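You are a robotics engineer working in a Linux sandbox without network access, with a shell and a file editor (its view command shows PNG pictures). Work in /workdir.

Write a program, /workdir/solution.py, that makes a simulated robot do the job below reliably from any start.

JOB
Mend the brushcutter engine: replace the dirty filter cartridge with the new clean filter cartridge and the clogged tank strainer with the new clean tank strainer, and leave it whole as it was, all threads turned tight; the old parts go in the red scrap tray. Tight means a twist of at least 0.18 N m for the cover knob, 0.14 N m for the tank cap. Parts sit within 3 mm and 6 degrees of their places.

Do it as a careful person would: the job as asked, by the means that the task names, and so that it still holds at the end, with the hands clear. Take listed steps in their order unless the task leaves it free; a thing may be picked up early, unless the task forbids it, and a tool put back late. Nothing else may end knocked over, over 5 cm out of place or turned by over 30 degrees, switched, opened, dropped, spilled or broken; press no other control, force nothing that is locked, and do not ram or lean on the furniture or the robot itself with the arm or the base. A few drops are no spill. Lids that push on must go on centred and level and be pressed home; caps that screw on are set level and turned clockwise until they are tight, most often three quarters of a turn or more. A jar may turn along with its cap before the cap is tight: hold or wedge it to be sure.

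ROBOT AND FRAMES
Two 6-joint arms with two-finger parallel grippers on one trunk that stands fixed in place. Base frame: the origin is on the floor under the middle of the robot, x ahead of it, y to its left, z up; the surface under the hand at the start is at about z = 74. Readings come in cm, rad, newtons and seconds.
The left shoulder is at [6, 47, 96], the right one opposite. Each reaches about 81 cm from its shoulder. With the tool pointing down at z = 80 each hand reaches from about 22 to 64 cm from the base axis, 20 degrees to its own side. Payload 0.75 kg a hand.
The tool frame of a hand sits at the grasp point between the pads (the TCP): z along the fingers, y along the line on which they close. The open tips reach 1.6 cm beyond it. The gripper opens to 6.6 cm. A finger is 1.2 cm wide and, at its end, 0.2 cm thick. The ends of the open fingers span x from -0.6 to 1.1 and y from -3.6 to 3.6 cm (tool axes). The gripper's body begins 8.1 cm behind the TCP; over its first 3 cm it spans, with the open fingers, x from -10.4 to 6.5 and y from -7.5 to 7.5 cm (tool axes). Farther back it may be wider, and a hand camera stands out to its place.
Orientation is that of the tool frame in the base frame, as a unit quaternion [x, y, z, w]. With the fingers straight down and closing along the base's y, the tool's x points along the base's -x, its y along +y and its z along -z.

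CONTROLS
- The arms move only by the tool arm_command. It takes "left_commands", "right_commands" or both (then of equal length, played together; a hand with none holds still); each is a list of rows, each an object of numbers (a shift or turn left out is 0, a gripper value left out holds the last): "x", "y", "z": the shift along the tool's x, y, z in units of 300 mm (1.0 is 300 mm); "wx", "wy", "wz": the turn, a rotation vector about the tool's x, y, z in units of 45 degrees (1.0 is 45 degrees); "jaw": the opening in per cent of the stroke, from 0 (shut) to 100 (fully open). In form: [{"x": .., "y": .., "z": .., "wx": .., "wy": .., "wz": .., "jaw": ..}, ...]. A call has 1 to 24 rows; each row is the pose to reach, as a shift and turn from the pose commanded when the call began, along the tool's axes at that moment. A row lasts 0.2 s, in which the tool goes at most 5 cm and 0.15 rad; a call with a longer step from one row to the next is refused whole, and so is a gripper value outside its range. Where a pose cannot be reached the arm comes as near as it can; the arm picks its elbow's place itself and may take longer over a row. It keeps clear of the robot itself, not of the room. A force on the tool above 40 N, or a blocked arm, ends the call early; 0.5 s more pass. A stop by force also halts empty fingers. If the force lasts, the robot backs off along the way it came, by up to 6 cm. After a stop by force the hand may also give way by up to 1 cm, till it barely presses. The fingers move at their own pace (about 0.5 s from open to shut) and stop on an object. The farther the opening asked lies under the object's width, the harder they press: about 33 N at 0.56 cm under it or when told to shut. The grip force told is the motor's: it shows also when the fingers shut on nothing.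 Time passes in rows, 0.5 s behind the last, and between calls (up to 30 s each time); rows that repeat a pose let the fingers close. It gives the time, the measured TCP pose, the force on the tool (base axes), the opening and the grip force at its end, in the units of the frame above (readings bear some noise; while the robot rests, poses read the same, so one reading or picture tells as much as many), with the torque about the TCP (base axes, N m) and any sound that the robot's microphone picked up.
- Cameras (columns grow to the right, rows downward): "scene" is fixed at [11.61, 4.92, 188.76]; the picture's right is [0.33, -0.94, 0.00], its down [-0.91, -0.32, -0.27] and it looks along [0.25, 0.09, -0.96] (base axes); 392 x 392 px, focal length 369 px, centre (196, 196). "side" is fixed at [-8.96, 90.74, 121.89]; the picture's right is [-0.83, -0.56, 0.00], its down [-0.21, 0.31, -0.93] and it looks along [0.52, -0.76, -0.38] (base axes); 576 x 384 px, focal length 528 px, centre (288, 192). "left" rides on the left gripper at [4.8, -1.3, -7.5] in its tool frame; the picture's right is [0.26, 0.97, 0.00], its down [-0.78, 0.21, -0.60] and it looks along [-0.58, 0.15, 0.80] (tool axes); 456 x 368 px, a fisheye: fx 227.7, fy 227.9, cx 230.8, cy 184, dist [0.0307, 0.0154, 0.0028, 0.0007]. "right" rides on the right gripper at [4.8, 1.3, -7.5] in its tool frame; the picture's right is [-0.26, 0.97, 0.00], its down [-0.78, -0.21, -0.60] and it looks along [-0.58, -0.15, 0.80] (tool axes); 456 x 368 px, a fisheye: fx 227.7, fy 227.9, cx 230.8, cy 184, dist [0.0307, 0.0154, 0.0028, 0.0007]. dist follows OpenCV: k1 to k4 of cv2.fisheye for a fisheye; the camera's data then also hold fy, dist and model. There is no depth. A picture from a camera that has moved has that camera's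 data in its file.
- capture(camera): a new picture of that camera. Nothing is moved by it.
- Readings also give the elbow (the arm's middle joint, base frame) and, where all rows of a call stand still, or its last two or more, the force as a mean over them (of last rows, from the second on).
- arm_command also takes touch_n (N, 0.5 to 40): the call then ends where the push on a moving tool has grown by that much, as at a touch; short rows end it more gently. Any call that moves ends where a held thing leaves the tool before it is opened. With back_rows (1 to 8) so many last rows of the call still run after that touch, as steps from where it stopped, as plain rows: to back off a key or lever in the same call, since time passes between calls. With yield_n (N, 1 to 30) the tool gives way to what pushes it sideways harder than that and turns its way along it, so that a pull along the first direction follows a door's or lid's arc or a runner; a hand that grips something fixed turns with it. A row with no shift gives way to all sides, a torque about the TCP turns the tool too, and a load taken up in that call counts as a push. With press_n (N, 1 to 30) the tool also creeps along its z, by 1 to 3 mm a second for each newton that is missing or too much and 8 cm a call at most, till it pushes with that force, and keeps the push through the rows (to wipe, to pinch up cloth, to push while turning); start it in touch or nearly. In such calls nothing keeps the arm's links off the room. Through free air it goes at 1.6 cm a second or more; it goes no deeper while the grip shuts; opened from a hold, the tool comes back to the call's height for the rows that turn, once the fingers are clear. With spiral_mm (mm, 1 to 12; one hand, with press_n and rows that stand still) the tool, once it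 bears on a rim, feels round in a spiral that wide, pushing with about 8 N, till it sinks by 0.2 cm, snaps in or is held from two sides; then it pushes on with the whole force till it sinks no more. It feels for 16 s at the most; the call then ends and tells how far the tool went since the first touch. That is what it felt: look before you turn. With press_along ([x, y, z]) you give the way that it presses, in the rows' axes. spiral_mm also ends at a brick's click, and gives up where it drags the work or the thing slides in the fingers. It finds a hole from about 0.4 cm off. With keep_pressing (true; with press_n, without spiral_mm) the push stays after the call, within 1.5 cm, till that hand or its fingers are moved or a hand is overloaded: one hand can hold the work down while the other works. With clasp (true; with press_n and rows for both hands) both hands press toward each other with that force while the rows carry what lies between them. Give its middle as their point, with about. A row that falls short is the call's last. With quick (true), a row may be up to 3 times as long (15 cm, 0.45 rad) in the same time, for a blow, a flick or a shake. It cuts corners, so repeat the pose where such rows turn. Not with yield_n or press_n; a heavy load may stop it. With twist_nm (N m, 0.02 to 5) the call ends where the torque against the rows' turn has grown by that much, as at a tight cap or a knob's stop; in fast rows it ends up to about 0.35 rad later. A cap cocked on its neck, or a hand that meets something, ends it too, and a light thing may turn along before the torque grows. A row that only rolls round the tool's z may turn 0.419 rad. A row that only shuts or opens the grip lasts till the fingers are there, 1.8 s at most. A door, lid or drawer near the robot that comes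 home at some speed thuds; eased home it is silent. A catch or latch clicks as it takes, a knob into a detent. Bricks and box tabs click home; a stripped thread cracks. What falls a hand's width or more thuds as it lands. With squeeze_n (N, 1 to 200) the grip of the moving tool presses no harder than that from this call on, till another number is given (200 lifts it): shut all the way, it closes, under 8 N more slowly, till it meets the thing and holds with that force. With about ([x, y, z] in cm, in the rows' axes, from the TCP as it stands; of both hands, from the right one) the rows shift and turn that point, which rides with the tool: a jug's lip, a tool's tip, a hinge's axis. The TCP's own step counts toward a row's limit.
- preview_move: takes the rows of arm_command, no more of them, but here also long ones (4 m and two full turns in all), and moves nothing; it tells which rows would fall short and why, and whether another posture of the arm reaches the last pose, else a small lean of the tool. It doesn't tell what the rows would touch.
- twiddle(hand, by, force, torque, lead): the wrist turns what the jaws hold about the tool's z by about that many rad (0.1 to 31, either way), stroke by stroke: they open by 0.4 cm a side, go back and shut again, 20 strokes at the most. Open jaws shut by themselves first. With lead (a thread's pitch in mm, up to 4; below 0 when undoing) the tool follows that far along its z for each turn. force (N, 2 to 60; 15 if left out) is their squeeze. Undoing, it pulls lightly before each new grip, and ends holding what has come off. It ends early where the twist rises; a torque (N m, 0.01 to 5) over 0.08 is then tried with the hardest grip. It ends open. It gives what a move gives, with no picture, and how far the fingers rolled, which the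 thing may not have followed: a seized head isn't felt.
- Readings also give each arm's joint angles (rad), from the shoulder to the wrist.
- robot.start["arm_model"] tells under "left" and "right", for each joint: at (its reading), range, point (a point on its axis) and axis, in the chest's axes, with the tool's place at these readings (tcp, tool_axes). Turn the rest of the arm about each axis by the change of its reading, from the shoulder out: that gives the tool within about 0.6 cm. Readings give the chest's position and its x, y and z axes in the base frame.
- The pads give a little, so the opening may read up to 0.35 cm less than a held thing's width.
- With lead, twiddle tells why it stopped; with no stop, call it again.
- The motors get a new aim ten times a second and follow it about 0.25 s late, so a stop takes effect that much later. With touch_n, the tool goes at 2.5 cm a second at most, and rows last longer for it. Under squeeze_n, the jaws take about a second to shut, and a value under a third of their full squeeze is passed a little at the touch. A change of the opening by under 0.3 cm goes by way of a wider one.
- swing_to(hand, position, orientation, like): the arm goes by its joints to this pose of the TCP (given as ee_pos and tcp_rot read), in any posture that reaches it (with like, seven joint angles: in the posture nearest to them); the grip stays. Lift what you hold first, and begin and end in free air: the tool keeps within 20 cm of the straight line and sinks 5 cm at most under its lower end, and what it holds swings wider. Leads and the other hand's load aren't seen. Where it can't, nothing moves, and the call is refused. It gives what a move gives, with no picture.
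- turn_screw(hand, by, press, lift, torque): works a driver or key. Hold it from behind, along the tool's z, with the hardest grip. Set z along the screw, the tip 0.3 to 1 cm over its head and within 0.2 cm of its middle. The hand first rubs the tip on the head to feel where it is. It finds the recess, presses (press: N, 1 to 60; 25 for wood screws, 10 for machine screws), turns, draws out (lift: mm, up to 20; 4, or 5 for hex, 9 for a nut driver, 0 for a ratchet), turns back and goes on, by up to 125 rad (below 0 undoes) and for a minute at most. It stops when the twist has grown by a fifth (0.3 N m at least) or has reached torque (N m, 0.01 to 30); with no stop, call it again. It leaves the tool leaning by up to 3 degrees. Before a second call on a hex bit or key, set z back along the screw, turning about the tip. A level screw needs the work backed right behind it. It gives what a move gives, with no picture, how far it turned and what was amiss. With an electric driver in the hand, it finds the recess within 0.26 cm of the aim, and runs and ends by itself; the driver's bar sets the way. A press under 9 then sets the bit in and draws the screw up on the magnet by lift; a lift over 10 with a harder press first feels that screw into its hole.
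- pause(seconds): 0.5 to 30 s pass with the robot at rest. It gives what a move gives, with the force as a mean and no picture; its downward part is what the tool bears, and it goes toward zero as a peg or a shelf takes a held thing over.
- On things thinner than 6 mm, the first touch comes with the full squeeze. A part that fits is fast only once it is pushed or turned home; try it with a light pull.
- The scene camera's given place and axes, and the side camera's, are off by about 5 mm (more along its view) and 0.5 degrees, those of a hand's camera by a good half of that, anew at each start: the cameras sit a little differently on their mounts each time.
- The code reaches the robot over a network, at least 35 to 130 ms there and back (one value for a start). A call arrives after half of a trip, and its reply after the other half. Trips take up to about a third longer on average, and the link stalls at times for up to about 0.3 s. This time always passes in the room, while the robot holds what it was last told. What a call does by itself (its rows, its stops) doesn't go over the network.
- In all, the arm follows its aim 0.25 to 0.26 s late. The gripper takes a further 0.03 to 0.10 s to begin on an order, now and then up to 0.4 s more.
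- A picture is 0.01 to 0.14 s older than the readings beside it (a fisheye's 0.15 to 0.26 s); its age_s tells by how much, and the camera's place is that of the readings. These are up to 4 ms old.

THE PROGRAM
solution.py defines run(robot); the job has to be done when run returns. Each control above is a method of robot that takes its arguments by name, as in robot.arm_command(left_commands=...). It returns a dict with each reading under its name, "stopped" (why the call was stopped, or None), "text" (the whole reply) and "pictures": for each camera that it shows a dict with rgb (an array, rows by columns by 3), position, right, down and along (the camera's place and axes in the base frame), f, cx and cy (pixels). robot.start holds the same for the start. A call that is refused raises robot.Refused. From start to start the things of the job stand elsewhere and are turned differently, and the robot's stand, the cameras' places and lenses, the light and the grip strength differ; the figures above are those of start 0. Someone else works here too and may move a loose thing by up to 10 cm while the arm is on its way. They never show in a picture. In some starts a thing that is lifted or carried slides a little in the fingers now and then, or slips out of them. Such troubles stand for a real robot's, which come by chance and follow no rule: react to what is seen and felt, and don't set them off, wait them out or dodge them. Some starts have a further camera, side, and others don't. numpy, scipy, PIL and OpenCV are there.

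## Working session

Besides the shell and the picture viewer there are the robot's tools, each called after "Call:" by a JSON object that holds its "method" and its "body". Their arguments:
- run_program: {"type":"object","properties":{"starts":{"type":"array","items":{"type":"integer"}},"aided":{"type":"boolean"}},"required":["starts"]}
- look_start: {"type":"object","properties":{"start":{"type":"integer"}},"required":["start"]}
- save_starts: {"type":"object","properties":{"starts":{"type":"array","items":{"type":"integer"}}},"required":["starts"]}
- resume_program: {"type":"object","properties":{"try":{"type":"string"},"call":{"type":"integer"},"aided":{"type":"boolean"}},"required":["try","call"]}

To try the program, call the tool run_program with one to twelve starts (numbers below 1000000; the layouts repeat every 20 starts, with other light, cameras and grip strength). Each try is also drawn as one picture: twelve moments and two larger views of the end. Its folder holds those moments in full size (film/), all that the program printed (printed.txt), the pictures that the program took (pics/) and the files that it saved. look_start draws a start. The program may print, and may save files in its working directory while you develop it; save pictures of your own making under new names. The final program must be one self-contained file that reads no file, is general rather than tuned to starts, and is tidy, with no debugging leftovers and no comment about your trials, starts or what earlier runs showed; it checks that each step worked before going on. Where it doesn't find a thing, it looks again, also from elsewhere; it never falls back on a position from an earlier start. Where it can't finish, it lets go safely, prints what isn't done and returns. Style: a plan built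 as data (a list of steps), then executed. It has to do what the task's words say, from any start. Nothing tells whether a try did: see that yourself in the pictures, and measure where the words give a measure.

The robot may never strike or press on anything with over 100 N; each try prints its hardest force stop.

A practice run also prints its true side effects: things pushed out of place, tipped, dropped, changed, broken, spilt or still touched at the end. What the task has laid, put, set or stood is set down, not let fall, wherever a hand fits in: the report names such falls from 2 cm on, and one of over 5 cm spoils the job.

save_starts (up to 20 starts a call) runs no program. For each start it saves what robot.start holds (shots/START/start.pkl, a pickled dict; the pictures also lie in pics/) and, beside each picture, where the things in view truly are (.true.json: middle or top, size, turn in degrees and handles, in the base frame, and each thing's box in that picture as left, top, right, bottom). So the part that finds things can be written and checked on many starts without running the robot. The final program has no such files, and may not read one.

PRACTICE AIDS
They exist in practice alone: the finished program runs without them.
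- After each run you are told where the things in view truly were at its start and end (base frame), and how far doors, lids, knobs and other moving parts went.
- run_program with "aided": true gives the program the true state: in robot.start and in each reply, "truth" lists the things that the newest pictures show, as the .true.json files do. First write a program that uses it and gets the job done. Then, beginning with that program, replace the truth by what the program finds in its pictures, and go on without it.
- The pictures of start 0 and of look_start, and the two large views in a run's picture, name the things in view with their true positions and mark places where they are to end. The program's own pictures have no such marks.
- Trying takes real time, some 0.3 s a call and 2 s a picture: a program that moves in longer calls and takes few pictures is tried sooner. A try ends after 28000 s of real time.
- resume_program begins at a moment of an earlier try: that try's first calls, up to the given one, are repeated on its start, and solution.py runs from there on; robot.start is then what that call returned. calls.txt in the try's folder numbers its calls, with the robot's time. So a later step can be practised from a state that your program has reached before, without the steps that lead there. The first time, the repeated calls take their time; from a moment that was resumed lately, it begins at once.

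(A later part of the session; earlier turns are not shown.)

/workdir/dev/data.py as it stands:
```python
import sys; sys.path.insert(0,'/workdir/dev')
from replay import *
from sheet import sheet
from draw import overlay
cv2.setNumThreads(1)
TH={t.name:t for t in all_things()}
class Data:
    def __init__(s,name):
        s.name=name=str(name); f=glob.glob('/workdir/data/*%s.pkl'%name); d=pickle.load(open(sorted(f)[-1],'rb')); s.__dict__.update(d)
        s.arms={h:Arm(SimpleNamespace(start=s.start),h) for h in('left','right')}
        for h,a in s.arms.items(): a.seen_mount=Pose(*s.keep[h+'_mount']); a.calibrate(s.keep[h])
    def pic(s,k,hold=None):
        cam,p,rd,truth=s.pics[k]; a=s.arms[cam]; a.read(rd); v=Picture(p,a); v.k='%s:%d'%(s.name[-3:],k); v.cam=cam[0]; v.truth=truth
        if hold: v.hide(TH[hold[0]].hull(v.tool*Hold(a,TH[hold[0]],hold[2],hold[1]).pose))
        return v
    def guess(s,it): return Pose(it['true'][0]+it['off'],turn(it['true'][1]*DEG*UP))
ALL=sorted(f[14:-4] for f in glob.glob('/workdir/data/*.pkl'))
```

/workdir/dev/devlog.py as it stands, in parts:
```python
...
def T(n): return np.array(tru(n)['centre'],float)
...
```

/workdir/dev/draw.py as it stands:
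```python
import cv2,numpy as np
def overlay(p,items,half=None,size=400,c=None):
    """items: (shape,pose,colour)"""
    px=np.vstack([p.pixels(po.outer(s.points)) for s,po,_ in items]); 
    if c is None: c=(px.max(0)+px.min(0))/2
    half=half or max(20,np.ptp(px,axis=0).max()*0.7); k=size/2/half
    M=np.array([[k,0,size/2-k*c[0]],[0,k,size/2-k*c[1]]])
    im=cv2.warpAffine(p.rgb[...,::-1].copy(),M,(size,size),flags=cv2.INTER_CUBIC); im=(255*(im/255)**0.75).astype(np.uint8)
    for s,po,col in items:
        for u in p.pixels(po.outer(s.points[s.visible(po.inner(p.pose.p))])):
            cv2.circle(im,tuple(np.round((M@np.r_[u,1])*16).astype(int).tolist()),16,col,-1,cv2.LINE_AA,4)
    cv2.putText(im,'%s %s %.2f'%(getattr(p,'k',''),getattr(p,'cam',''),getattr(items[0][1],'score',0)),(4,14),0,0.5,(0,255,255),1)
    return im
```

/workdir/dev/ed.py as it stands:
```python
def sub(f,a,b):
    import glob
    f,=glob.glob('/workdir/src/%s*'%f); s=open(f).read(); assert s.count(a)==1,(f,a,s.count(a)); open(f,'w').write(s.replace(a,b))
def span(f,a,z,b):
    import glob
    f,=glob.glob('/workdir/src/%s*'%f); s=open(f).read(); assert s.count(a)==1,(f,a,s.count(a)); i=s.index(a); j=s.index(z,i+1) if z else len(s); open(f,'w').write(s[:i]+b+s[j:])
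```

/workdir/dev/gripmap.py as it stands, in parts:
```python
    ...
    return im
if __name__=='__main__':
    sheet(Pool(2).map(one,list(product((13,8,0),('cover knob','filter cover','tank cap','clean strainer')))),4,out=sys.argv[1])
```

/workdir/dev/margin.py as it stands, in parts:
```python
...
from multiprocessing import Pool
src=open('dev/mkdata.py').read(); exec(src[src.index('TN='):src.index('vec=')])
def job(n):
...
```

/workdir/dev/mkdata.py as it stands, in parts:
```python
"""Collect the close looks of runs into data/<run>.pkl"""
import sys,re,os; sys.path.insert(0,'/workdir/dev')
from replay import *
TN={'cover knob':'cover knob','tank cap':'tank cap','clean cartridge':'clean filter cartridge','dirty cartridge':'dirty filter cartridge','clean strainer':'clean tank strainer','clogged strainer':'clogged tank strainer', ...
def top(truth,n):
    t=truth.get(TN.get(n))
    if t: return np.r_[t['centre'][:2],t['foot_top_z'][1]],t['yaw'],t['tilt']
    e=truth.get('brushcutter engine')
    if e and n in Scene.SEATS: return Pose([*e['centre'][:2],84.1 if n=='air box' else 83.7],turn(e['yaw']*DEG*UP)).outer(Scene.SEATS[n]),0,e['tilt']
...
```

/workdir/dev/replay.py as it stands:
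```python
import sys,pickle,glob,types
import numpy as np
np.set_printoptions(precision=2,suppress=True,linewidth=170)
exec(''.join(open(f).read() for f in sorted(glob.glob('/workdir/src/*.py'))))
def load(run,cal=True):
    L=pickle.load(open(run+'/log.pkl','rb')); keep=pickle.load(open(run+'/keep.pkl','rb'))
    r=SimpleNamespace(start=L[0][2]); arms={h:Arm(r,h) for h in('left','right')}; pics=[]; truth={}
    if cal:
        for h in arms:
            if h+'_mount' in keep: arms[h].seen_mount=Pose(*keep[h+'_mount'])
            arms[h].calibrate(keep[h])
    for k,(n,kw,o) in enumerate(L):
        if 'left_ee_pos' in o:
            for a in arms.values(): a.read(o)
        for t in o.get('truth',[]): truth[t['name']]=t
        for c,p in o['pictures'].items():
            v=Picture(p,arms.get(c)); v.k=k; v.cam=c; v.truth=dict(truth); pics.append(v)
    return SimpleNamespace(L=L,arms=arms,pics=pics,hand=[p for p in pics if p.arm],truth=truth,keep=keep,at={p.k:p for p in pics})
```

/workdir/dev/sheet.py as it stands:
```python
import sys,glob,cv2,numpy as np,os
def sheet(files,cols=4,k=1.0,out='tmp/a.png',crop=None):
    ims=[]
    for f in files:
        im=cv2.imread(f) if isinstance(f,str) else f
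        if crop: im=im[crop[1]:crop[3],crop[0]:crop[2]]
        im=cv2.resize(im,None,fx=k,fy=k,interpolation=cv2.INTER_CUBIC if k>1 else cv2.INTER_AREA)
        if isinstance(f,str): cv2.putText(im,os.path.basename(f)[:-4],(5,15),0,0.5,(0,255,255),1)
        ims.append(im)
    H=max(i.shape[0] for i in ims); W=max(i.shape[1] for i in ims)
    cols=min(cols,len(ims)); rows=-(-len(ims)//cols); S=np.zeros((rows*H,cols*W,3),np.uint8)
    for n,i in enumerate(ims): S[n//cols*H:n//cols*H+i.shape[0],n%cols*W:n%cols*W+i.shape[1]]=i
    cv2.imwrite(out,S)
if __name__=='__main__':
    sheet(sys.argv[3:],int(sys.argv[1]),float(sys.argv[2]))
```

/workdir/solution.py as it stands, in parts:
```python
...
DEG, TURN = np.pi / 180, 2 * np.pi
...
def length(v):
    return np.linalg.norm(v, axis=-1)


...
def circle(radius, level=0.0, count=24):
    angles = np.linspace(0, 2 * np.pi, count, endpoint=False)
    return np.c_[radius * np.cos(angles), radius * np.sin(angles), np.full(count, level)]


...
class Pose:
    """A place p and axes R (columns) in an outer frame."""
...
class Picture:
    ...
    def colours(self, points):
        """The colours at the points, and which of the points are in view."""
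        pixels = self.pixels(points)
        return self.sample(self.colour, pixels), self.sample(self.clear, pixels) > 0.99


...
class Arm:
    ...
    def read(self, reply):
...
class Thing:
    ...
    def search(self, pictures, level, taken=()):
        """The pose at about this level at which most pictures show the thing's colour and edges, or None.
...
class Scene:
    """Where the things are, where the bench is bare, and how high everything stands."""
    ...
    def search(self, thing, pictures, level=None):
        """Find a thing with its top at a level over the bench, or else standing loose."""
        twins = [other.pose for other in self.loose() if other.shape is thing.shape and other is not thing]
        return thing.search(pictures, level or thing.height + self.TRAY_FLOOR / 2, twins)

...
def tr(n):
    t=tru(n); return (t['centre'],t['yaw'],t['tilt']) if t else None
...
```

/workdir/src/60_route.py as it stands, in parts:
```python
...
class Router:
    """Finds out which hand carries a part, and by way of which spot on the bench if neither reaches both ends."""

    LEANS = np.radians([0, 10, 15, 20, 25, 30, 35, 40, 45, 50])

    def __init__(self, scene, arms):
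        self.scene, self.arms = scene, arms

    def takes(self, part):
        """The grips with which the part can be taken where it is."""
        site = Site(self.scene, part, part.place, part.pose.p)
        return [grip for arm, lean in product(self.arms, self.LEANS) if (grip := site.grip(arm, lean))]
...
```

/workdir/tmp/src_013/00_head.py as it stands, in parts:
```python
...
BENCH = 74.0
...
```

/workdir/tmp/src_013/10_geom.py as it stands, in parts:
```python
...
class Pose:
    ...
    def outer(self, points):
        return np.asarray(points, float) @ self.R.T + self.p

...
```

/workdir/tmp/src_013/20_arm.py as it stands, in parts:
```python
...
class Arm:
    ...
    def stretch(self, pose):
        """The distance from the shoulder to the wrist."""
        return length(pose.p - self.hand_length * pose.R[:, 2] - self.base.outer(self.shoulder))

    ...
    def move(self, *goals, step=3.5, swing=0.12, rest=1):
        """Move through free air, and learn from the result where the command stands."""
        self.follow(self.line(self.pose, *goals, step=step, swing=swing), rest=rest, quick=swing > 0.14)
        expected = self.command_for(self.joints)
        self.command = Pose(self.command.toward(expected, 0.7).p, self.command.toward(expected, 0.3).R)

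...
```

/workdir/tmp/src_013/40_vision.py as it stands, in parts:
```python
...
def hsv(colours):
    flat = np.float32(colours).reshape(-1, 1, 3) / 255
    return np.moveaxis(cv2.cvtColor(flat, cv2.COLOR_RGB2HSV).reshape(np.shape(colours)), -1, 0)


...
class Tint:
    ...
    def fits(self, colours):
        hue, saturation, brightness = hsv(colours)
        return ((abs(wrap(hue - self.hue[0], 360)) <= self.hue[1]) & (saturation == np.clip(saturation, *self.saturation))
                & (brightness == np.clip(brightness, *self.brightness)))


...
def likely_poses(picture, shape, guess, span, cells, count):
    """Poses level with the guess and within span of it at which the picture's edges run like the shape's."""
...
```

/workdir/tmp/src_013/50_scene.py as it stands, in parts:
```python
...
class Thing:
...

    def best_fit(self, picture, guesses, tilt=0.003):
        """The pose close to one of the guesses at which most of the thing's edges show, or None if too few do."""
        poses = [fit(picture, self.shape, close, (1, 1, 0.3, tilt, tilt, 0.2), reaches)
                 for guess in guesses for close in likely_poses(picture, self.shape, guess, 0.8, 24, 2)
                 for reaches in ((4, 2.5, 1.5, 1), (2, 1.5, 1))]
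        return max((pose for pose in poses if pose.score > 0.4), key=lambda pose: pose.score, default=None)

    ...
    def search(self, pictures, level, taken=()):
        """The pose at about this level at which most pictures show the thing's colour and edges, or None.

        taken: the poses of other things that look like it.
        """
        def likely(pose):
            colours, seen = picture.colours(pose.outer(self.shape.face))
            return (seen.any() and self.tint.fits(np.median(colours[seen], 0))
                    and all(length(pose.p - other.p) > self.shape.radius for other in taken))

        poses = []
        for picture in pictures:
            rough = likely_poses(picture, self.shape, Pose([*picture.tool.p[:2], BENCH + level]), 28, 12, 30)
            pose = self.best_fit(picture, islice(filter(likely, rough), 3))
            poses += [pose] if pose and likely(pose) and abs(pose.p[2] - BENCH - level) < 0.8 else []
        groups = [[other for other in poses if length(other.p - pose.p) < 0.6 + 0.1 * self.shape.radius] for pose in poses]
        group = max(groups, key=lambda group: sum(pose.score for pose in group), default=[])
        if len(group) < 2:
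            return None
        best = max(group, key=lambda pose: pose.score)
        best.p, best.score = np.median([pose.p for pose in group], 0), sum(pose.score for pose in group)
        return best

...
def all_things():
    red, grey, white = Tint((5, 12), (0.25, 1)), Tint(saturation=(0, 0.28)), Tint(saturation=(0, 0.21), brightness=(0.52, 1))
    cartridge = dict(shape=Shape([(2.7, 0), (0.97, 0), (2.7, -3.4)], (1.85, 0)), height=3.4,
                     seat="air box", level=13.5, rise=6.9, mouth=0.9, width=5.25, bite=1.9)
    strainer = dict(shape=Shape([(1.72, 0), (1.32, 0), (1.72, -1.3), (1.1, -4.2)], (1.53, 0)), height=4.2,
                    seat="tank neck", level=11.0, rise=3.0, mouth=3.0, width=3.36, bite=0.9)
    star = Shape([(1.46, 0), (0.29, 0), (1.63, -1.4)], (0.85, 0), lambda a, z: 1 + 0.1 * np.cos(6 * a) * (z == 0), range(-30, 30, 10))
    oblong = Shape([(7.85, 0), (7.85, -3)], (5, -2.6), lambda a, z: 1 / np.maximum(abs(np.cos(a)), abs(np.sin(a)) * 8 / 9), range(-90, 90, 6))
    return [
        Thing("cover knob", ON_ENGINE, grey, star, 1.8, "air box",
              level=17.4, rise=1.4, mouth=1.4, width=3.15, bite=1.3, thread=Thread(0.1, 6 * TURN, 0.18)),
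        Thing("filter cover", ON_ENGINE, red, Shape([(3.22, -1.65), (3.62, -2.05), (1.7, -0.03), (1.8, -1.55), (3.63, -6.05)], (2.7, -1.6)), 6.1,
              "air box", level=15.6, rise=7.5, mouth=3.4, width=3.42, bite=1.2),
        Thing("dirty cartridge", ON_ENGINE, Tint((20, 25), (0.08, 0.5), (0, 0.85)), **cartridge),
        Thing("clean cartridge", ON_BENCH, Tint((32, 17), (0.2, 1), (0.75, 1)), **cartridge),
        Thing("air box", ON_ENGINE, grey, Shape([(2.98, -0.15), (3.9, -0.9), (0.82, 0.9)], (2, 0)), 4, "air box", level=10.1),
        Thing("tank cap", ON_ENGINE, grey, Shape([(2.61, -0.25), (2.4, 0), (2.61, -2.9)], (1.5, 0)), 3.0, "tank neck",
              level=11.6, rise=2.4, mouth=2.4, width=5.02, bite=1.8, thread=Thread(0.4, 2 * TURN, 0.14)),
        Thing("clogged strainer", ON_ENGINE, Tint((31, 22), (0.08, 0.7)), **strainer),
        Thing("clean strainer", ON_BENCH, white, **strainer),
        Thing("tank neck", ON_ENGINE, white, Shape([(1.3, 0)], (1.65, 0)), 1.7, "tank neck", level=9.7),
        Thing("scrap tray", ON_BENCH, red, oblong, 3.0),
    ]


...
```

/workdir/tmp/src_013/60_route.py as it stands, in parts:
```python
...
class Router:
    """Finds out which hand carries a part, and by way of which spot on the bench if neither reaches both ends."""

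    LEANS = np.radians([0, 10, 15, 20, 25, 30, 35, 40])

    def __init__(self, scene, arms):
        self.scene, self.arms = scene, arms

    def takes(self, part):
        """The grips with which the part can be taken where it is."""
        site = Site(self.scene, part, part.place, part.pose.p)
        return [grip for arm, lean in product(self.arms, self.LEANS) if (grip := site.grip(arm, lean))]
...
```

```bash
cd /workdir; cat tmp/src_013/*.py > solution.py; cat > dev/drops.py <<'E'
import sys,time,re; sys.path.insert(0,'/workdir/dev')
from data import *
from multiprocessing import Pool
src=open('dev/mkdata.py').read(); exec(src[src.index('TN='):src.index('vec=')])
def job(n):
    d=Data(n); out=[]
    for name,p,ks in d.keep.get('drops',[]):
        ps=[d.pic(k) for k in ks]; t=TH[name]; tr=ps[-1].truth[TN[name]]; tp=top(ps[-1].truth,name)[0]
        if not (tr['tilt']<40 or ALLT) or tp[2]<70: continue
        ps+=[q for k in list(d.pics)[-18:] if length((q:=d.pic(k)).tool.p[:2]-tp[:2])<22]
        S=Scene(); a=S.search(S.things[name],ps); v=max(ps[:3],key=lambda p:p.colours(tp+circle(4))[1].mean())
        out.append(('%s %-16s %s tilt %d -> %s'%(n[-3:],name,tp,tr['tilt'],a and (a.p-tp,round(float(a.score),1),round(a.tilt/DEG))),overlay(v,[(t.shape,a or Pose(tp),(0,255,0) if a else (0,0,255))],size=200,half=45)))
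    return out
ALLT='-a' in sys.argv
if __name__=='__main__':
    O=sum(Pool(2).map(job,[a for a in ALL if a.startswith('014')]),[]); print('\n'.join(o[0] for o in O)); sheet([o[1] for o in O],6)
E
time python dev/drops.py
```

```text
100 clean cartridge  [48.7 18.1 77.4] tilt 0 -> (array([-0.57,  0.2 ,  0.05]), 7.3, 0)
102 clean strainer   [44.7 32.1 78.6] tilt 0 -> (array([0.  , 0.09, 0.04]), 7.5, 0)
102 tank cap         [45.1 51.5 77. ] tilt 0 -> (array([ 0.1 ,  0.16, -0.03]), 4.8, 0)
102 clean cartridge  [34.8 13.9 77.4] tilt 0 -> (array([-0.17,  0.2 ,  0.17]), 7.5, 0)
104 tank cap         [44.6 44.3 77.4] tilt 0 -> (array([-0.03,  0.33, -0.15]), 6.5, 0)
104 cover knob       [31.8  6.5 75.8] tilt 0 -> (array([-0.  ,  0.22,  0.11]), 4.6, 0)
104 filter cover     [40.7 -6.5 81.1] tilt 8 -> (array([ 0.09, -0.02, -0.65]), 3.9, 0)
104 clean cartridge  [32.7 27.2 77.4] tilt 0 -> (array([0.01, 0.28, 0.12]), 7.9, 0)
105 cover knob       [46.  25.4 84.1] tilt 0 -> None
105 clean cartridge  [36.3 34.6 78.9] tilt 14 -> (array([-0.14, -0.03, -1.08]), 5.7, 0)
107 filter cover     [38.9 59.1 80.1] tilt 0 -> (array([ 0.16,  0.11, -0.03]), 4.0, 0)
108 tank cap         [44.8 43.8 78.4] tilt 10 -> (array([ 0.21, -0.35, -1.06]), 1.6, 0)
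108 cover knob       [52.3 30.  77.4] tilt 35 -> None
109 tank cap         [43.  35.6 77.4] tilt 0 -> (array([ 0.48, -0.1 , -0.11]), 2.2, 0)
109 cover knob       [ 62.5 -17.9  75.8] tilt 0 -> (array([-1.05, -0.92, -0.37]), 2.1, 0)
109 clean cartridge  [42.8 36.8 80.8] tilt 0 -> None
114 tank cap         [38.8 47.3 77. ] tilt 0 -> (array([0.56, 0.45, 0.1 ]), 6.9, 0)
114 filter cover     [ 58.2 -34.4  80.1] tilt 0 -> (array([1.02, 0.35, 0.19]), 3.2, 0)
114 clean cartridge  [54.2 29.3 77.4] tilt 0 -> (array([0.64, 0.56, 0.09]), 7.0, 0)
117 tank cap         [47.3 46.5 77.4] tilt 0 -> (array([ 0.04, -0.11, -0.16]), 6.2, 0)
real	0m24.130s
user	0m40.745s
sys	0m1.981s
```

View /workdir/tmp/a.png

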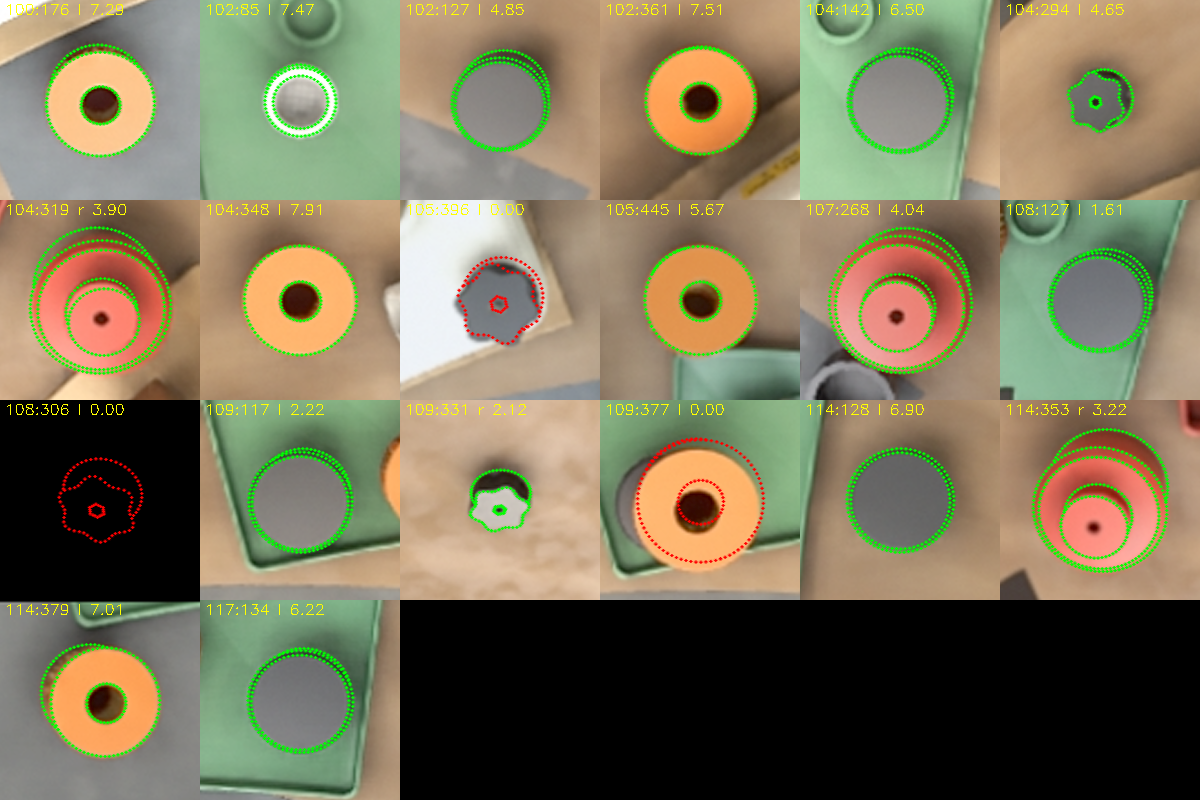

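```bash
cd /workdir; python - <<'E'
import sys; sys.path.insert(0,'dev')
from ed import *
sub('60','[0, 10, 15, 20, 25, 30, 35, 40, 45, 50]','[0, 10, 15, 20, 25, 30, 35, 40]')
sub('20','''        """Move through free air, and learn from the result where the command stands."""
''','''        """Move through free air, and learn from the result where the command stands; a stretched arm is slow to arrive."""
        rest += int(2 * np.clip(self.stretch(goals[-1]) - 51, 0, 6))
''')
# things
sub('50','''    def best_fit(''','''    def fills(self, arm):
        """Whether the fingers stand as wide as they do with a full grip on it."""
        return abs(arm.opening - self.width) < 0.28

    def best_fit(''')
span('50','        def likely(pose):','        group = max(','''        def likely(pose, share=0.4):
            colours, seen = picture.colours(pose.outer(self.shape.face))
            return (seen.any() and self.tint.fits(colours[seen]).mean() > share
                    and all(length(pose.p - other.p) > self.shape.radius for other in taken))

        poses, near = [], 0.6 + 0.1 * self.shape.radius
        for picture in pictures:
            rough = likely_poses(picture, self.shape, Pose([*picture.tool.p[:2], BENCH + level]), 28, 12, 30)
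            pose = self.best_fit(picture, islice(filter(likely, rough), 3))
            poses += [pose] if pose and likely(pose, 0.75) and abs(pose.p[2] - BENCH - level) < near else []
        groups = [[other for other in poses if length(other.p - pose.p) < near] for pose in poses]
''')
E
cat > dev/shares.py <<'E'
"""Share of face points that fit the tint, at true finds."""
import sys,time,re; sys.path.insert(0,'/workdir/dev')
from data import *
from multiprocessing import Pool
src=open('dev/mkdata.py').read(); exec(src[src.index('TN='):src.index('vec=')])
def job(n):
    d=Data(n); out=[]; S={}; done=set(); g=[it['off'] for it in d.items if it['kind']=='saw'][0]
    def add(t,p,po):
        c,s=p.colours(po.outer(t.shape.face))
        if s.any(): out.append((t.name,n[-3:],t.tint.fits(c[s]).mean(),bool(t.tint.fits(np.median(c[s],0)))))
    ps=[d.pic(q) for q in d.pics if q<=d.keep['nsurvey']]
    for name in ['cover knob','tank cap','clean cartridge','clean strainer','scrap tray']:
        t=TH[name]; G=Pose(*d.keep['things'][name])
        for p in ps:
            if length((p.tool.p-G.p)[:2])<28 and p.colours(G.outer(t.shape.points))[1].mean()>.5 and (po:=t.best_fit(p,[G])): add(t,p,po)
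    for it in d.items:
        if it['kind']=='saw' and it['name'] in('filter cover','dirty cartridge','air box','clogged strainer','tank neck'): add(TH[it['name']],d.pic(it['k'],it['hold']),Pose(it['seen']))
    return out
if __name__=='__main__':
    O=sum(Pool(2).map(job,ALL),[])
    for n in TH:
        a=np.array([o[2:] for o in O if o[0]==n],float); print(n,len(a),'median ok %.2f'%a[:,1].mean(),[(k,round(float((a[:,0]>k).mean()),2)) for k in(.4,.6,.75,.9)],sorted({o[1] for o in O if o[0]==n and o[2]<=.75 and o[3]}))
E
time python dev/shares.py
```

```text
cover knob 159 median ok 1.00 [(0.4, 1.0), (0.6, 1.0), (0.75, 1.0), (0.9, 1.0)] []
filter cover 143 median ok 0.99 [(0.4, 0.99), (0.6, 0.9), (0.75, 0.64), (0.9, 0.52)] ['100', '102', '104', '105', '108', '109', '113', '114', '115', '117', '119', '121', '124', '126', '128', '132', '134', '135', '136', '171', '173']
dirty cartridge 53 median ok 1.00 [(0.4, 1.0), (0.6, 0.96), (0.75, 0.94), (0.9, 0.94)] ['105', '108']
clean cartridge 201 median ok 1.00 [(0.4, 1.0), (0.6, 1.0), (0.75, 1.0), (0.9, 1.0)] []
air box 29 median ok 1.00 [(0.4, 1.0), (0.6, 1.0), (0.75, 1.0), (0.9, 1.0)] []
tank cap 198 median ok 1.00 [(0.4, 1.0), (0.6, 1.0), (0.75, 1.0), (0.9, 1.0)] []
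clogged strainer 100 median ok 1.00 [(0.4, 1.0), (0.6, 1.0), (0.75, 1.0), (0.9, 0.99)] []
clean strainer 166 median ok 1.00 [(0.4, 1.0), (0.6, 1.0), (0.75, 0.99), (0.9, 0.99)] ['128']
tank neck 24 median ok 1.00 [(0.4, 1.0), (0.6, 1.0), (0.75, 1.0), (0.9, 1.0)] []
scrap tray 124 median ok 1.00 [(0.4, 1.0), (0.6, 1.0), (0.75, 1.0), (0.9, 0.98)] []
real	0m33.066s
user	0m54.026s
sys	0m4.526s
```

```bash
cd /workdir; cat > tmp/t5.py <<'E'
import sys; sys.path.insert(0,'dev')
from data import *
t=TH['filter cover']; ims=[]; R={}
for n in ALL:
    d=Data(n)
    for it in d.items:
        if it['kind']=='saw' and it['name']==t.name:
            p=d.pic(it['k']); po=Pose(it['seen'])
            for f in((2.7,-1.6),(2.4,-1.6),(1.1,0)):
                c,s=p.colours(po.outer(circle(*f))); ok=t.tint.fits(c[s]); R.setdefault(f,[]).append(ok.mean())
                if f[0]==2.7 and ok.mean()<.6 and len(ims)<4: print(hsv(c[s][~ok]).T[:3].round(2).tolist()); ims.append(1)
for f,a in R.items(): print(f,np.percentile(a,[0,2,10,50]))
E
python tmp/t5.py
```

```text
[[337.19000244140625, 0.07000000029802322, 0.8199999928474426], [353.5400085449219, 0.15000000596046448, 1.0], [354.2900085449219, 0.1599999964237213, 1.0]]
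[[343.0, 0.03999999910593033, 1.0], [321.8999938964844, 0.019999999552965164, 0.9800000190734863], [344.9800109863281, 0.05999999865889549, 0.9800000190734863]]
[[20.829999923706055, 0.11999999731779099, 0.6200000047683716], [11.890000343322754, 0.1599999964237213, 1.0], [11.260000228881836, 0.18000000715255737, 1.0]]
[[16.389999389648438, 0.10999999940395355, 1.0], [19.15999984741211, 0.10000000149011612, 1.0], [20.860000610351562, 0.10000000149011612, 1.0]]
(2.7, -1.6) [0.38 0.49 0.62 0.92]
(2.4, -1.6) [0.38 0.49 0.67 0.96]
(1.1, 0) [0.   0.08 0.38 0.92]
```

```bash
cd /workdir && wc -l src/*.py && cat src/00_head.py src/10_geom.py src/20_arm.py
```

```text
   71 src/00_head.py
  140 src/10_geom.py
  248 src/20_arm.py
  119 src/30_calib.py
  122 src/40_vision.py
  240 src/50_scene.py
  133 src/60_route.py
  397 src/70_job.py
 1470 total
"""Service the brushcutter engine: renew its filter cartridge and its tank strainer.

The hand cameras first survey the bench, which calibrates both arms, finds the things and maps the free space.
Then the steps of PLAN are run; each is checked by sight and by force, and tried again if it did not work.
Lengths are in cm and angles in rad, in the base frame.
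"""
from copy import copy
from dataclasses import dataclass, field
from itertools import islice, pairwise, product
from types import SimpleNamespace

import cv2
import numpy as np
from scipy import ndimage
from scipy.sparse import coo_matrix
from scipy.sparse.csgraph import connected_components
from scipy.spatial.transform import Rotation

PLAN = [
    ("take off", "cover knob"),
    ("take off", "filter cover"),
    ("scrap", "dirty cartridge"),
    ("fit", "clean cartridge"),
    ("fit", "filter cover"),
    ("fit", "cover knob"),
    ("tighten", "cover knob"),
    ("take off", "tank cap"),
    ("scrap", "clogged strainer"),
    ("fit", "clean strainer"),
    ("fit", "tank cap"),
    ("tighten", "tank cap"),
]
ATTEMPTS = 8

DEG, TURN = np.pi / 180, 2 * np.pi
UP = np.array([0.0, 0.0, 1.0])
BENCH = 74.0
ON_ENGINE, ON_BENCH, IN_TRAY, IN_HAND, LOST = "on the engine", "on the bench", "in the scrap tray", "in the hand", "lost"

# The arms: reach from shoulder to wrist, least bend of the wrist, and the joints' give (constant, and per N m of load).
REACH, EASY_REACH, WRIST_BEND = 58.3, 57.2, 0.25
LINK_WEIGHTS = np.array([7.8, 7.4, 9.8])
SAG = np.radians([[0, -0.05, -0.8, 0, 0, 0], [0, -0.13, 0.11, -0.5, -0.5, 0]])
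FRICTION = np.radians([[0.1, 0.19, 0.0, 0.14, 0.15, 0.15], [0, 0.07, 0.11, 0.4, 0.4, 0]])
ERROR_SPREAD = np.r_[np.radians([0.6, 0.5, 0.5, 2.2, 2.2, 2.2] + [0.1] * 3), [0.02] * 3, np.radians([0.4] * 3), [0.25] * 3]

# The gripper, in its tool frame, and the forces (N) that it works with.
STROKE = 6.6
FINGERS_DOWN = np.diag([-1.0, 1.0, -1.0])
PINCH = np.array([0.5, 0, 0.9])
FINGER_OUTLINE = np.array([(1.58, 4.21, -1.14), (1.02, 3.22, 1.45), (0.06, 3.19, 1.37), (-1.44, 3.58, -3.09)])
FINGER_HULL = np.array([(1.1, 3.15, 1.55), (0, 3.1, 1.5), (1.1, 3.5, 1.55), (2.4, 5.2, -4), (2.9, 3.6, -4.8), (2.9, 6, -5),
                        (-2.6, 3.8, -5.6), (-2.6, 3.8, -7), (2, 7, -7)])
SQUEEZE, FULL_SQUEEZE, TOUCH_PUSH, FAST_PULL = 25, 200, 4, 8

# How far off its grasp a hand looks at a part, by what steps it feels its way down, and how widely it rubs round a seat.
STAND_OFF, SINK, RUBS = 4.0, 0.35, (0.18, 0.22, 0.3, 0.2)


class Failed(Exception):
    """A step did not work."""


class Missed(Failed):
    """Only the aim was off; everything is still where it was seen."""


class Resisted(Failed):
    """A turn of the tool was ended by the torque against it."""


# ---------------------------------------------------------------- geometry

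def turn(vector):
    return Rotation.from_rotvec(vector).as_matrix()


def turn_vector(matrix):
    return Rotation.from_matrix(matrix).as_rotvec()


def orthonormal(matrix):
    u, _, v = np.linalg.svd(np.array(matrix, float))
    return u @ v


def length(v):
    return np.linalg.norm(v, axis=-1)


def unit(v):
    return v / length(v)[..., None]


def skew(v):
    return np.cross(np.eye(3), v[..., None, :])


def bearing(v):
    return np.arctan2(v[1], v[0])


def wrap(angle, period=2 * np.pi):
    return (angle + period / 2) % period - period / 2


def circle(radius, level=0.0, count=24):
    angles = np.linspace(0, 2 * np.pi, count, endpoint=False)
    return np.c_[radius * np.cos(angles), radius * np.sin(angles), np.full(count, level)]


def lattice(*ranges, step):
    """Points at most a step apart that fill a box, given by its ranges in x, y and z."""
    axes = [np.linspace(low, high, int(np.ceil((high - low) / step)) + 1) for low, high in ranges]
    return np.stack(np.meshgrid(*axes, indexing="ij"), -1).reshape(-1, 3)


class Pose:
    """A place p and axes R (columns) in an outer frame."""

    def __init__(self, p=(0, 0, 0), R=np.eye(3)):
        self.p, self.R = np.array(p, float), np.array(R, float)

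    def __mul__(self, other):
        return Pose(self.p + self.R @ other.p, self.R @ other.R)

    def inverse(self):
        return Pose(-self.p @ self.R, self.R.T)

    def outer(self, points):
        return np.asarray(points, float) @ self.R.T + self.p

    def inner(self, points):
        return (np.asarray(points, float) - self.p) @ self.R

    def shifted(self, by):
        return Pose(self.p + by, self.R)

    def raised(self, by):
        return self.shifted(by * UP)

    def turned(self, vector, about):
        R = turn(vector)
        return Pose(about + R @ (self.p - about), R @ self.R)

    def toward(self, other, share):
        return Pose(self.p + share * (other.p - self.p), turn(share * turn_vector(other.R @ self.R.T)) @ self.R)

    def error_to(self, other):
        return np.r_[other.p - self.p, turn_vector(other.R @ self.R.T)]

    @property
    def tilt(self):
        return np.arccos(np.clip(self.R[2, 2], -1, 1))


class Picture:
    """An image with its lens and the pose of its camera."""

    def __init__(self, data, arm=None):
        self.rgb = np.ascontiguousarray(data["rgb"], np.uint8)
        self.colour = self.rgb.astype(np.float32)
        self.focal = np.array([data["f"], data.get("fy", data["f"])], float)
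        self.middle = np.array([data["cx"], data["cy"]], float) - 0.5
        self.fisheye = np.r_[np.array(data["dist"])[::-1], 1.0] if data.get("model") == "fisheye" else None
        self.told = Pose(data["position"], orthonormal([data["right"], data["down"], data["along"]]).T)
        self.pose, self.arm = self.told, arm
        self.clear = np.zeros(self.rgb.shape[:2], np.float32)
        self.clear[2:-2, 2:-2] = 1
        if arm:
            self.joints, self.opening = arm.joints, arm.opening
            self.place()

    def place(self):
        """Set the camera where the arm's calibration puts it, and mask the fingers."""
        self.tool = self.arm.pose_at(self.joints)
        self.pose = self.tool * self.arm.mount
        rows, columns = np.indices(self.clear.shape)
        self.clear[2:-2, 2:-2] = (np.hypot(columns - self.middle[0], rows - self.middle[1]) < 1.08 * self.focal[0])[2:-2, 2:-2]
        finger = FINGER_HULL - (0, (STROKE - self.opening) / 2, 0)
        for sign in (-1, 1):
            self.hide(self.tool.outer(finger * (1, sign, 1)))

    def hide(self, points):
        """Mask what lies behind the hull of the points."""
        cv2.fillConvexPoly(self.clear, cv2.convexHull(self.pixels(points).round().astype(np.int32)), 0)

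    def lens(self, points):
        """Pixels of points given in the camera's frame."""
        if self.fisheye is None:
            return points[..., :2] / np.maximum(points[..., 2:], 1e-3) * self.focal + self.middle
        off_axis = length(points[..., :2]) + 1e-12
        angle = np.arctan2(off_axis, points[..., 2])
        stretch = angle * np.polyval(self.fisheye, angle ** 2) / off_axis
        return points[..., :2] * stretch[..., None] * self.focal + self.middle

    def pixels(self, points):
        return self.lens(self.pose.inner(points))

    def sample(self, image, pixels):
        grid = np.clip(pixels, -9, 9999).astype(np.float32)
        if grid.ndim == 2:
            return self.sample(image, grid[None])[0]
        return cv2.remap(image, grid[..., 0], grid[..., 1], cv2.INTER_LINEAR)

    def colours(self, points):
        """The colours at the points, and which of the points are in view."""
        pixels = self.pixels(points)
        return self.sample(self.colour, pixels), self.sample(self.clear, pixels) > 0.99


# ---------------------------------------------------------------- arms

class Chain:
    """The nominal kinematics of an arm's six moving joints."""

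    MOVING = [0, 1, 3, 4, 5, 6]

    def __init__(self, model, chest):
        self.at = np.array(model["at"])[self.MOVING]
        self.range = np.array(model["range"])[self.MOVING]
        self.points = chest.outer(model["point"])[self.MOVING]
        self.axes = unit(np.array(model["axis"])[self.MOVING] @ chest.R.T)
        self.tool = chest * Pose(model["tcp"], orthonormal(model["tool_axes"]).T)

    def frames(self, joints):
        """The tool's pose, and a point on and the direction of each joint's axis."""
        moved, points, axes = Pose(), [], []
        for point, axis, R in zip(self.points, self.axes, turn(self.axes * (joints - self.at)[:, None])):
            points.append(moved.outer(point))
            axes.append(moved.R @ axis)
            moved = moved * Pose(point - R @ point, R)
        return moved * self.tool, np.array(points), np.array(axes)

    def pose(self, joints):
        return self.frames(joints)[0]

    def jacobian(self, joints):
        pose, points, axes = self.frames(joints)
        return pose, np.vstack([np.cross(axes, pose.p - points).T, axes.T])

    def solve(self, goal, joints):
        joints = np.array(joints, float)
        for _ in range(40):
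            pose, J = self.jacobian(joints)
            error = pose.error_to(goal)
            if abs(error).max() < 1e-5:
                break
            step = np.linalg.solve(J.T @ J + 1e-5 * np.eye(6), J.T @ error)
            joints += step / max(1.0, abs(step).max() / 0.3)
        return joints

    def slack(self, joints):
        """How far a command must lead each joint: for its sag, and either way for its friction."""
        pose, points, axes = self.frames(joints)
        centres = np.array([points[1:3].mean(0), (points[2] + points[4]) / 2, points[4] + 9 * pose.R[:, 2]])
        moments = np.cross(centres[None] - points[:, None], -np.outer(LINK_WEIGHTS, UP) / 100)
        load = np.array([moments[j, first:].sum(0) @ axes[j] for j, first in enumerate((0, 0, 1, 2, 2, 2))])
        return SAG[0] + SAG[1] * load, FRICTION[0] + FRICTION[1] * abs(load)


class Arm:
    """One arm: its calibration, its readings and moves that allow for sag and friction."""

    def __init__(self, robot, side):
        self.robot, self.side, start = robot, side, robot.start
        self.chain = Chain(start["arm_model"][side], Pose(start["chest position"], orthonormal(start["chest axes"]).T))
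        self.shoulder = self.chain.points[1]
        self.hand_length = length(self.chain.tool.p - self.chain.points[4])
        self.told_mount = self.chain.tool.inverse() * Picture(start["pictures"][side]).told
        self.seen_mount = self.told_mount
        self.calibrate(np.zeros(len(ERROR_SPREAD)))
        self.read(start)
        self.play = np.zeros(6)
        self.command, self.meant = self.command_for(self.joints), self.joints

    def calibrate(self, errors):
        """Errors: six joint offsets, the camera's turn and shift, the arm base's turn and shift."""
        self.errors = errors
        self.mount = Pose(errors[9:12], turn(errors[6:9])) * self.seen_mount
        self.base = Pose().turned(errors[12:15], self.shoulder).shifted(errors[15:18])

    def camera_jacobian(self, joints):
        """The camera's turn and shift for a change in each of the errors."""
        tool, points, axes = self.chain.frames(joints + self.errors[:6])
        eye, none, one = tool.outer(self.mount.p), np.zeros((3, 3)), np.eye(3)
        return np.block([[axes.T, tool.R, none, one, none],
                         [np.cross(axes, eye - points).T, skew(tool.p - eye) @ tool.R, tool.R, skew(self.shoulder - eye), one]])

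    def pose_at(self, joints):
        return self.base * self.chain.pose(joints + self.errors[:6])

    @property
    def pose(self):
        return self.pose_at(self.joints)

    def joints_for(self, pose, near):
        return self.chain.solve(self.base.inverse() * pose, near + self.errors[:6]) - self.errors[:6]

    def stretch(self, pose):
        """The distance from the shoulder to the wrist."""
        return length(pose.p - self.hand_length * pose.R[:, 2] - self.base.outer(self.shoulder))

    def aimed(self, point, lean=0.0, swivel=0.0):
        """Tool axes that point down, lean away from the shoulder and are then swivelled about the vertical."""
        return turn((bearing(point - self.shoulder) + swivel) * UP) @ turn([0, -lean, 0]) @ FINGERS_DOWN

    def swivel(self, pose):
        return wrap(bearing(pose.R[:, 1]) - np.pi / 2 - bearing(pose.p - self.shoulder))

    def in_reach(self, pose):
        """The pose, leant away from the shoulder as far as it takes to be reached with ease."""
        across = unit(np.cross(pose.p - self.shoulder, UP))
        leant = [pose.turned(angle * DEG * across, pose.p) for angle in range(0, 50, 2)]
        return next((pose for pose in leant if self.stretch(pose) < EASY_REACH), leant[-1])

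    def reaches(self, *path):
        """Whether the arm takes the poses with its wrist bent, well inside its reach and its joints' ranges."""
        if max(map(self.stretch, path)) > REACH:
            return False
        hand = self.chain.axes[0, 2]
        joints = np.array([hand * bearing(path[0].p - self.shoulder), 0.5, 1.4, 0, 1.2, -hand * self.swivel(path[0])])
        for pose in path:
            joints = self.joints_for(pose, joints)
            if joints[4] < WRIST_BEND or ((self.chain.range - joints[:, None]) * (-1, 1)).min() < 0.08:
                return False
        return True

    def stand_off(self, grasp):
        """The pose from which the hand looks at a part: as straight over its grasp as the arm reaches."""
        poses = [grasp.shifted(STAND_OFF * unit(share * UP - (1 - share) * grasp.R[:, 2])) for share in (1, 0.7, 0.35, 0)]
        return next(filter(self.reaches, poses), poses[-1])

    def read(self, reply):
        def value(name):
            return np.array(reply[f"{self.side}_{name}"], float)

        joints = value("joint angles")[Chain.MOVING]
        pose, J = self.chain.jacobian(joints)
        self.joints = joints + J[:3].T @ np.linalg.solve(J[:3] @ J[:3].T + 100 * np.eye(3), value("ee_pos") - pose.p)
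        self.opening, self.grip_force = float(value("grip_width")), float(value("finger_force"))
        self.force, self.torque = value("contact_force"), value("torque")

    def steady(self):
        """Wait till the arm has stopped creeping."""
        for _ in range(4):
            before = self.pose.p
            self.read(self.robot.pause(seconds=0.6))
            if length(self.pose.p - before) < 0.025:
                return

    def look(self):
        self.steady()
        return Picture(self.robot.capture(camera=self.side)["pictures"][self.side], self)

    def command_for(self, joints):
        sag, friction = self.chain.slack(joints)
        return self.chain.pose(joints + sag + friction * self.play)

    def send(self, commands, jaw=None, **options):
        """Play commanded poses as one call."""
        rows = []
        for command in commands:
            step = self.command.inverse() * command
            values = np.r_[step.p / 30, turn_vector(step.R) / (np.pi / 4)]
            rows.append(dict(zip(("x", "y", "z", "wx", "wy", "wz"), values.tolist())))
            if jaw is not None:
                rows[-1]["jaw"] = float(np.clip(100 * jaw / STROKE, 0, 100))
        reply = self.robot.arm_command(**{self.side + "_commands": rows}, **options)
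        self.read(reply)
        self.command = self.chain.pose(self.joints) if reply["stopped"] else commands[-1]
        if reply["stopped"]:
            raise (Resisted if "torque" in reply["stopped"] else Failed)(reply["stopped"])

    def follow(self, path, onward=False, rest=0, **options):
        """Lead the tool through poses, one to a row; onward: from where the last path was meant to end."""
        joints, last, commands = self.meant if onward else self.joints, self.command, []
        limit = np.array([4.8, 0.145]) * (3 if options.get("quick") else 1)
        for pose in path:
            before, joints = joints, self.joints_for(pose, joints)
            self.play = np.clip(self.play + (joints - before) / (0.08 * DEG), -1, 1)
            command = self.command_for(joints)
            parts = int(max(length(last.error_to(command).reshape(2, 3)) / limit)) + 1
            commands += [last.toward(command, (k + 1) / parts) for k in range(parts)]
            last = command
        self.meant = joints
        commands += [last] * rest
        for chunk in np.array_split(np.array(commands), -(-len(commands) // 24)):
            self.send(list(chunk), **options)

    def line(self, start, *goals, step=3.5, swing=0.12):
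        """Poses on the straight lines from the start through the goals."""
        path = []
        for start, goal in pairwise((start, *goals)):
            spin = UP * np.diff([bearing(pose.p - self.shoulder) + self.swivel(pose) for pose in (start, goal)])
            unspun = goal.turned(-spin, goal.p)
            shift, tip = length(start.error_to(unspun).reshape(2, 3))
            parts = int(max(shift / step, np.hypot(tip, spin[2]) / swing)) + 1
            for share in np.arange(1, parts + 1) / parts:
                pose = start.toward(unspun, share)
                path.append(pose.turned(share * spin, pose.p))
        return path

    def move(self, *goals, step=3.5, swing=0.12, rest=1):
        """Move through free air, and learn from the result where the command stands; a stretched arm is slow to arrive."""
        rest += int(2 * np.clip(self.stretch(goals[-1]) - 51, 0, 6))
        self.follow(self.line(self.pose, *goals, step=step, swing=swing), rest=rest, quick=swing > 0.14)
        expected = self.command_for(self.joints)
        self.command = Pose(self.command.toward(expected, 0.7).p, self.command.toward(expected, 0.3).R)

    def approach(self, goal, within):
        """Come down to the goal in stages, so that the joints' friction always acts the same way."""
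        for _ in range(3):
            for height in (1.2, 0.5, 0):
                self.move(goal.raised(height), step=1, rest=2)
            miss = length((goal.p - self.pose.p) * (1, 1, 0.5))
            if miss < within:
                return
        if miss > 0.6:
            raise Failed(f"the {self.side} hand doesn't get to its place")

    def guide(self, path, **options):
        """Follow a path that begins where the tool is, with the load that it bears now."""
        self.command = self.command_for(self.joints)
        self.follow(path, **options)

    def lift(self, by):
        """Pull straight up; tells whether the tool came freely."""
        self.guide(self.line(self.pose, self.pose.raised(by), step=0.5), rest=1)
        return self.force[2] > -FAST_PULL

    def lower(self, goal, rubs=()):
        """Go down till the tool bears on something; tells whether that is at the goal.

        Where it is held up above the goal, it rubs round in spirals of these radii to find the way in.
        """
        touch, rubs = np.clip(self.force[2], 1.5, 3.5) + TOUCH_PUSH, list(rubs)
        self.command, self.meant = self.command_for(self.joints), self.joints
        height = self.pose.p[2] - goal.p[2]
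        while height > -1.3:
            height -= SINK
            self.follow([goal.raised(height)], onward=True)
            if self.force[2] > touch:
                height = self.pose.p[2] - goal.p[2]
                if height < 0.45 or not rubs:
                    return height < 0.45
                height, angles = height - SINK, np.linspace(0, 2 * TURN, 24)
                spiral = rubs.pop(0) * np.sin(angles / 4) * np.exp(1j * angles)
                self.follow([goal.shifted([at.real, at.imag, height]) for at in spiral], onward=True)
        return False

    def jaws(self, opening, force=SQUEEZE):
        self.send([self.command], jaw=opening, squeeze_n=force)

    def twist_about(self, point):
        """The torque on the tool (N m) about the vertical through the point, anticlockwise."""
        return self.torque[2] + np.cross(self.pose.p - point, self.force)[2] / 100
```

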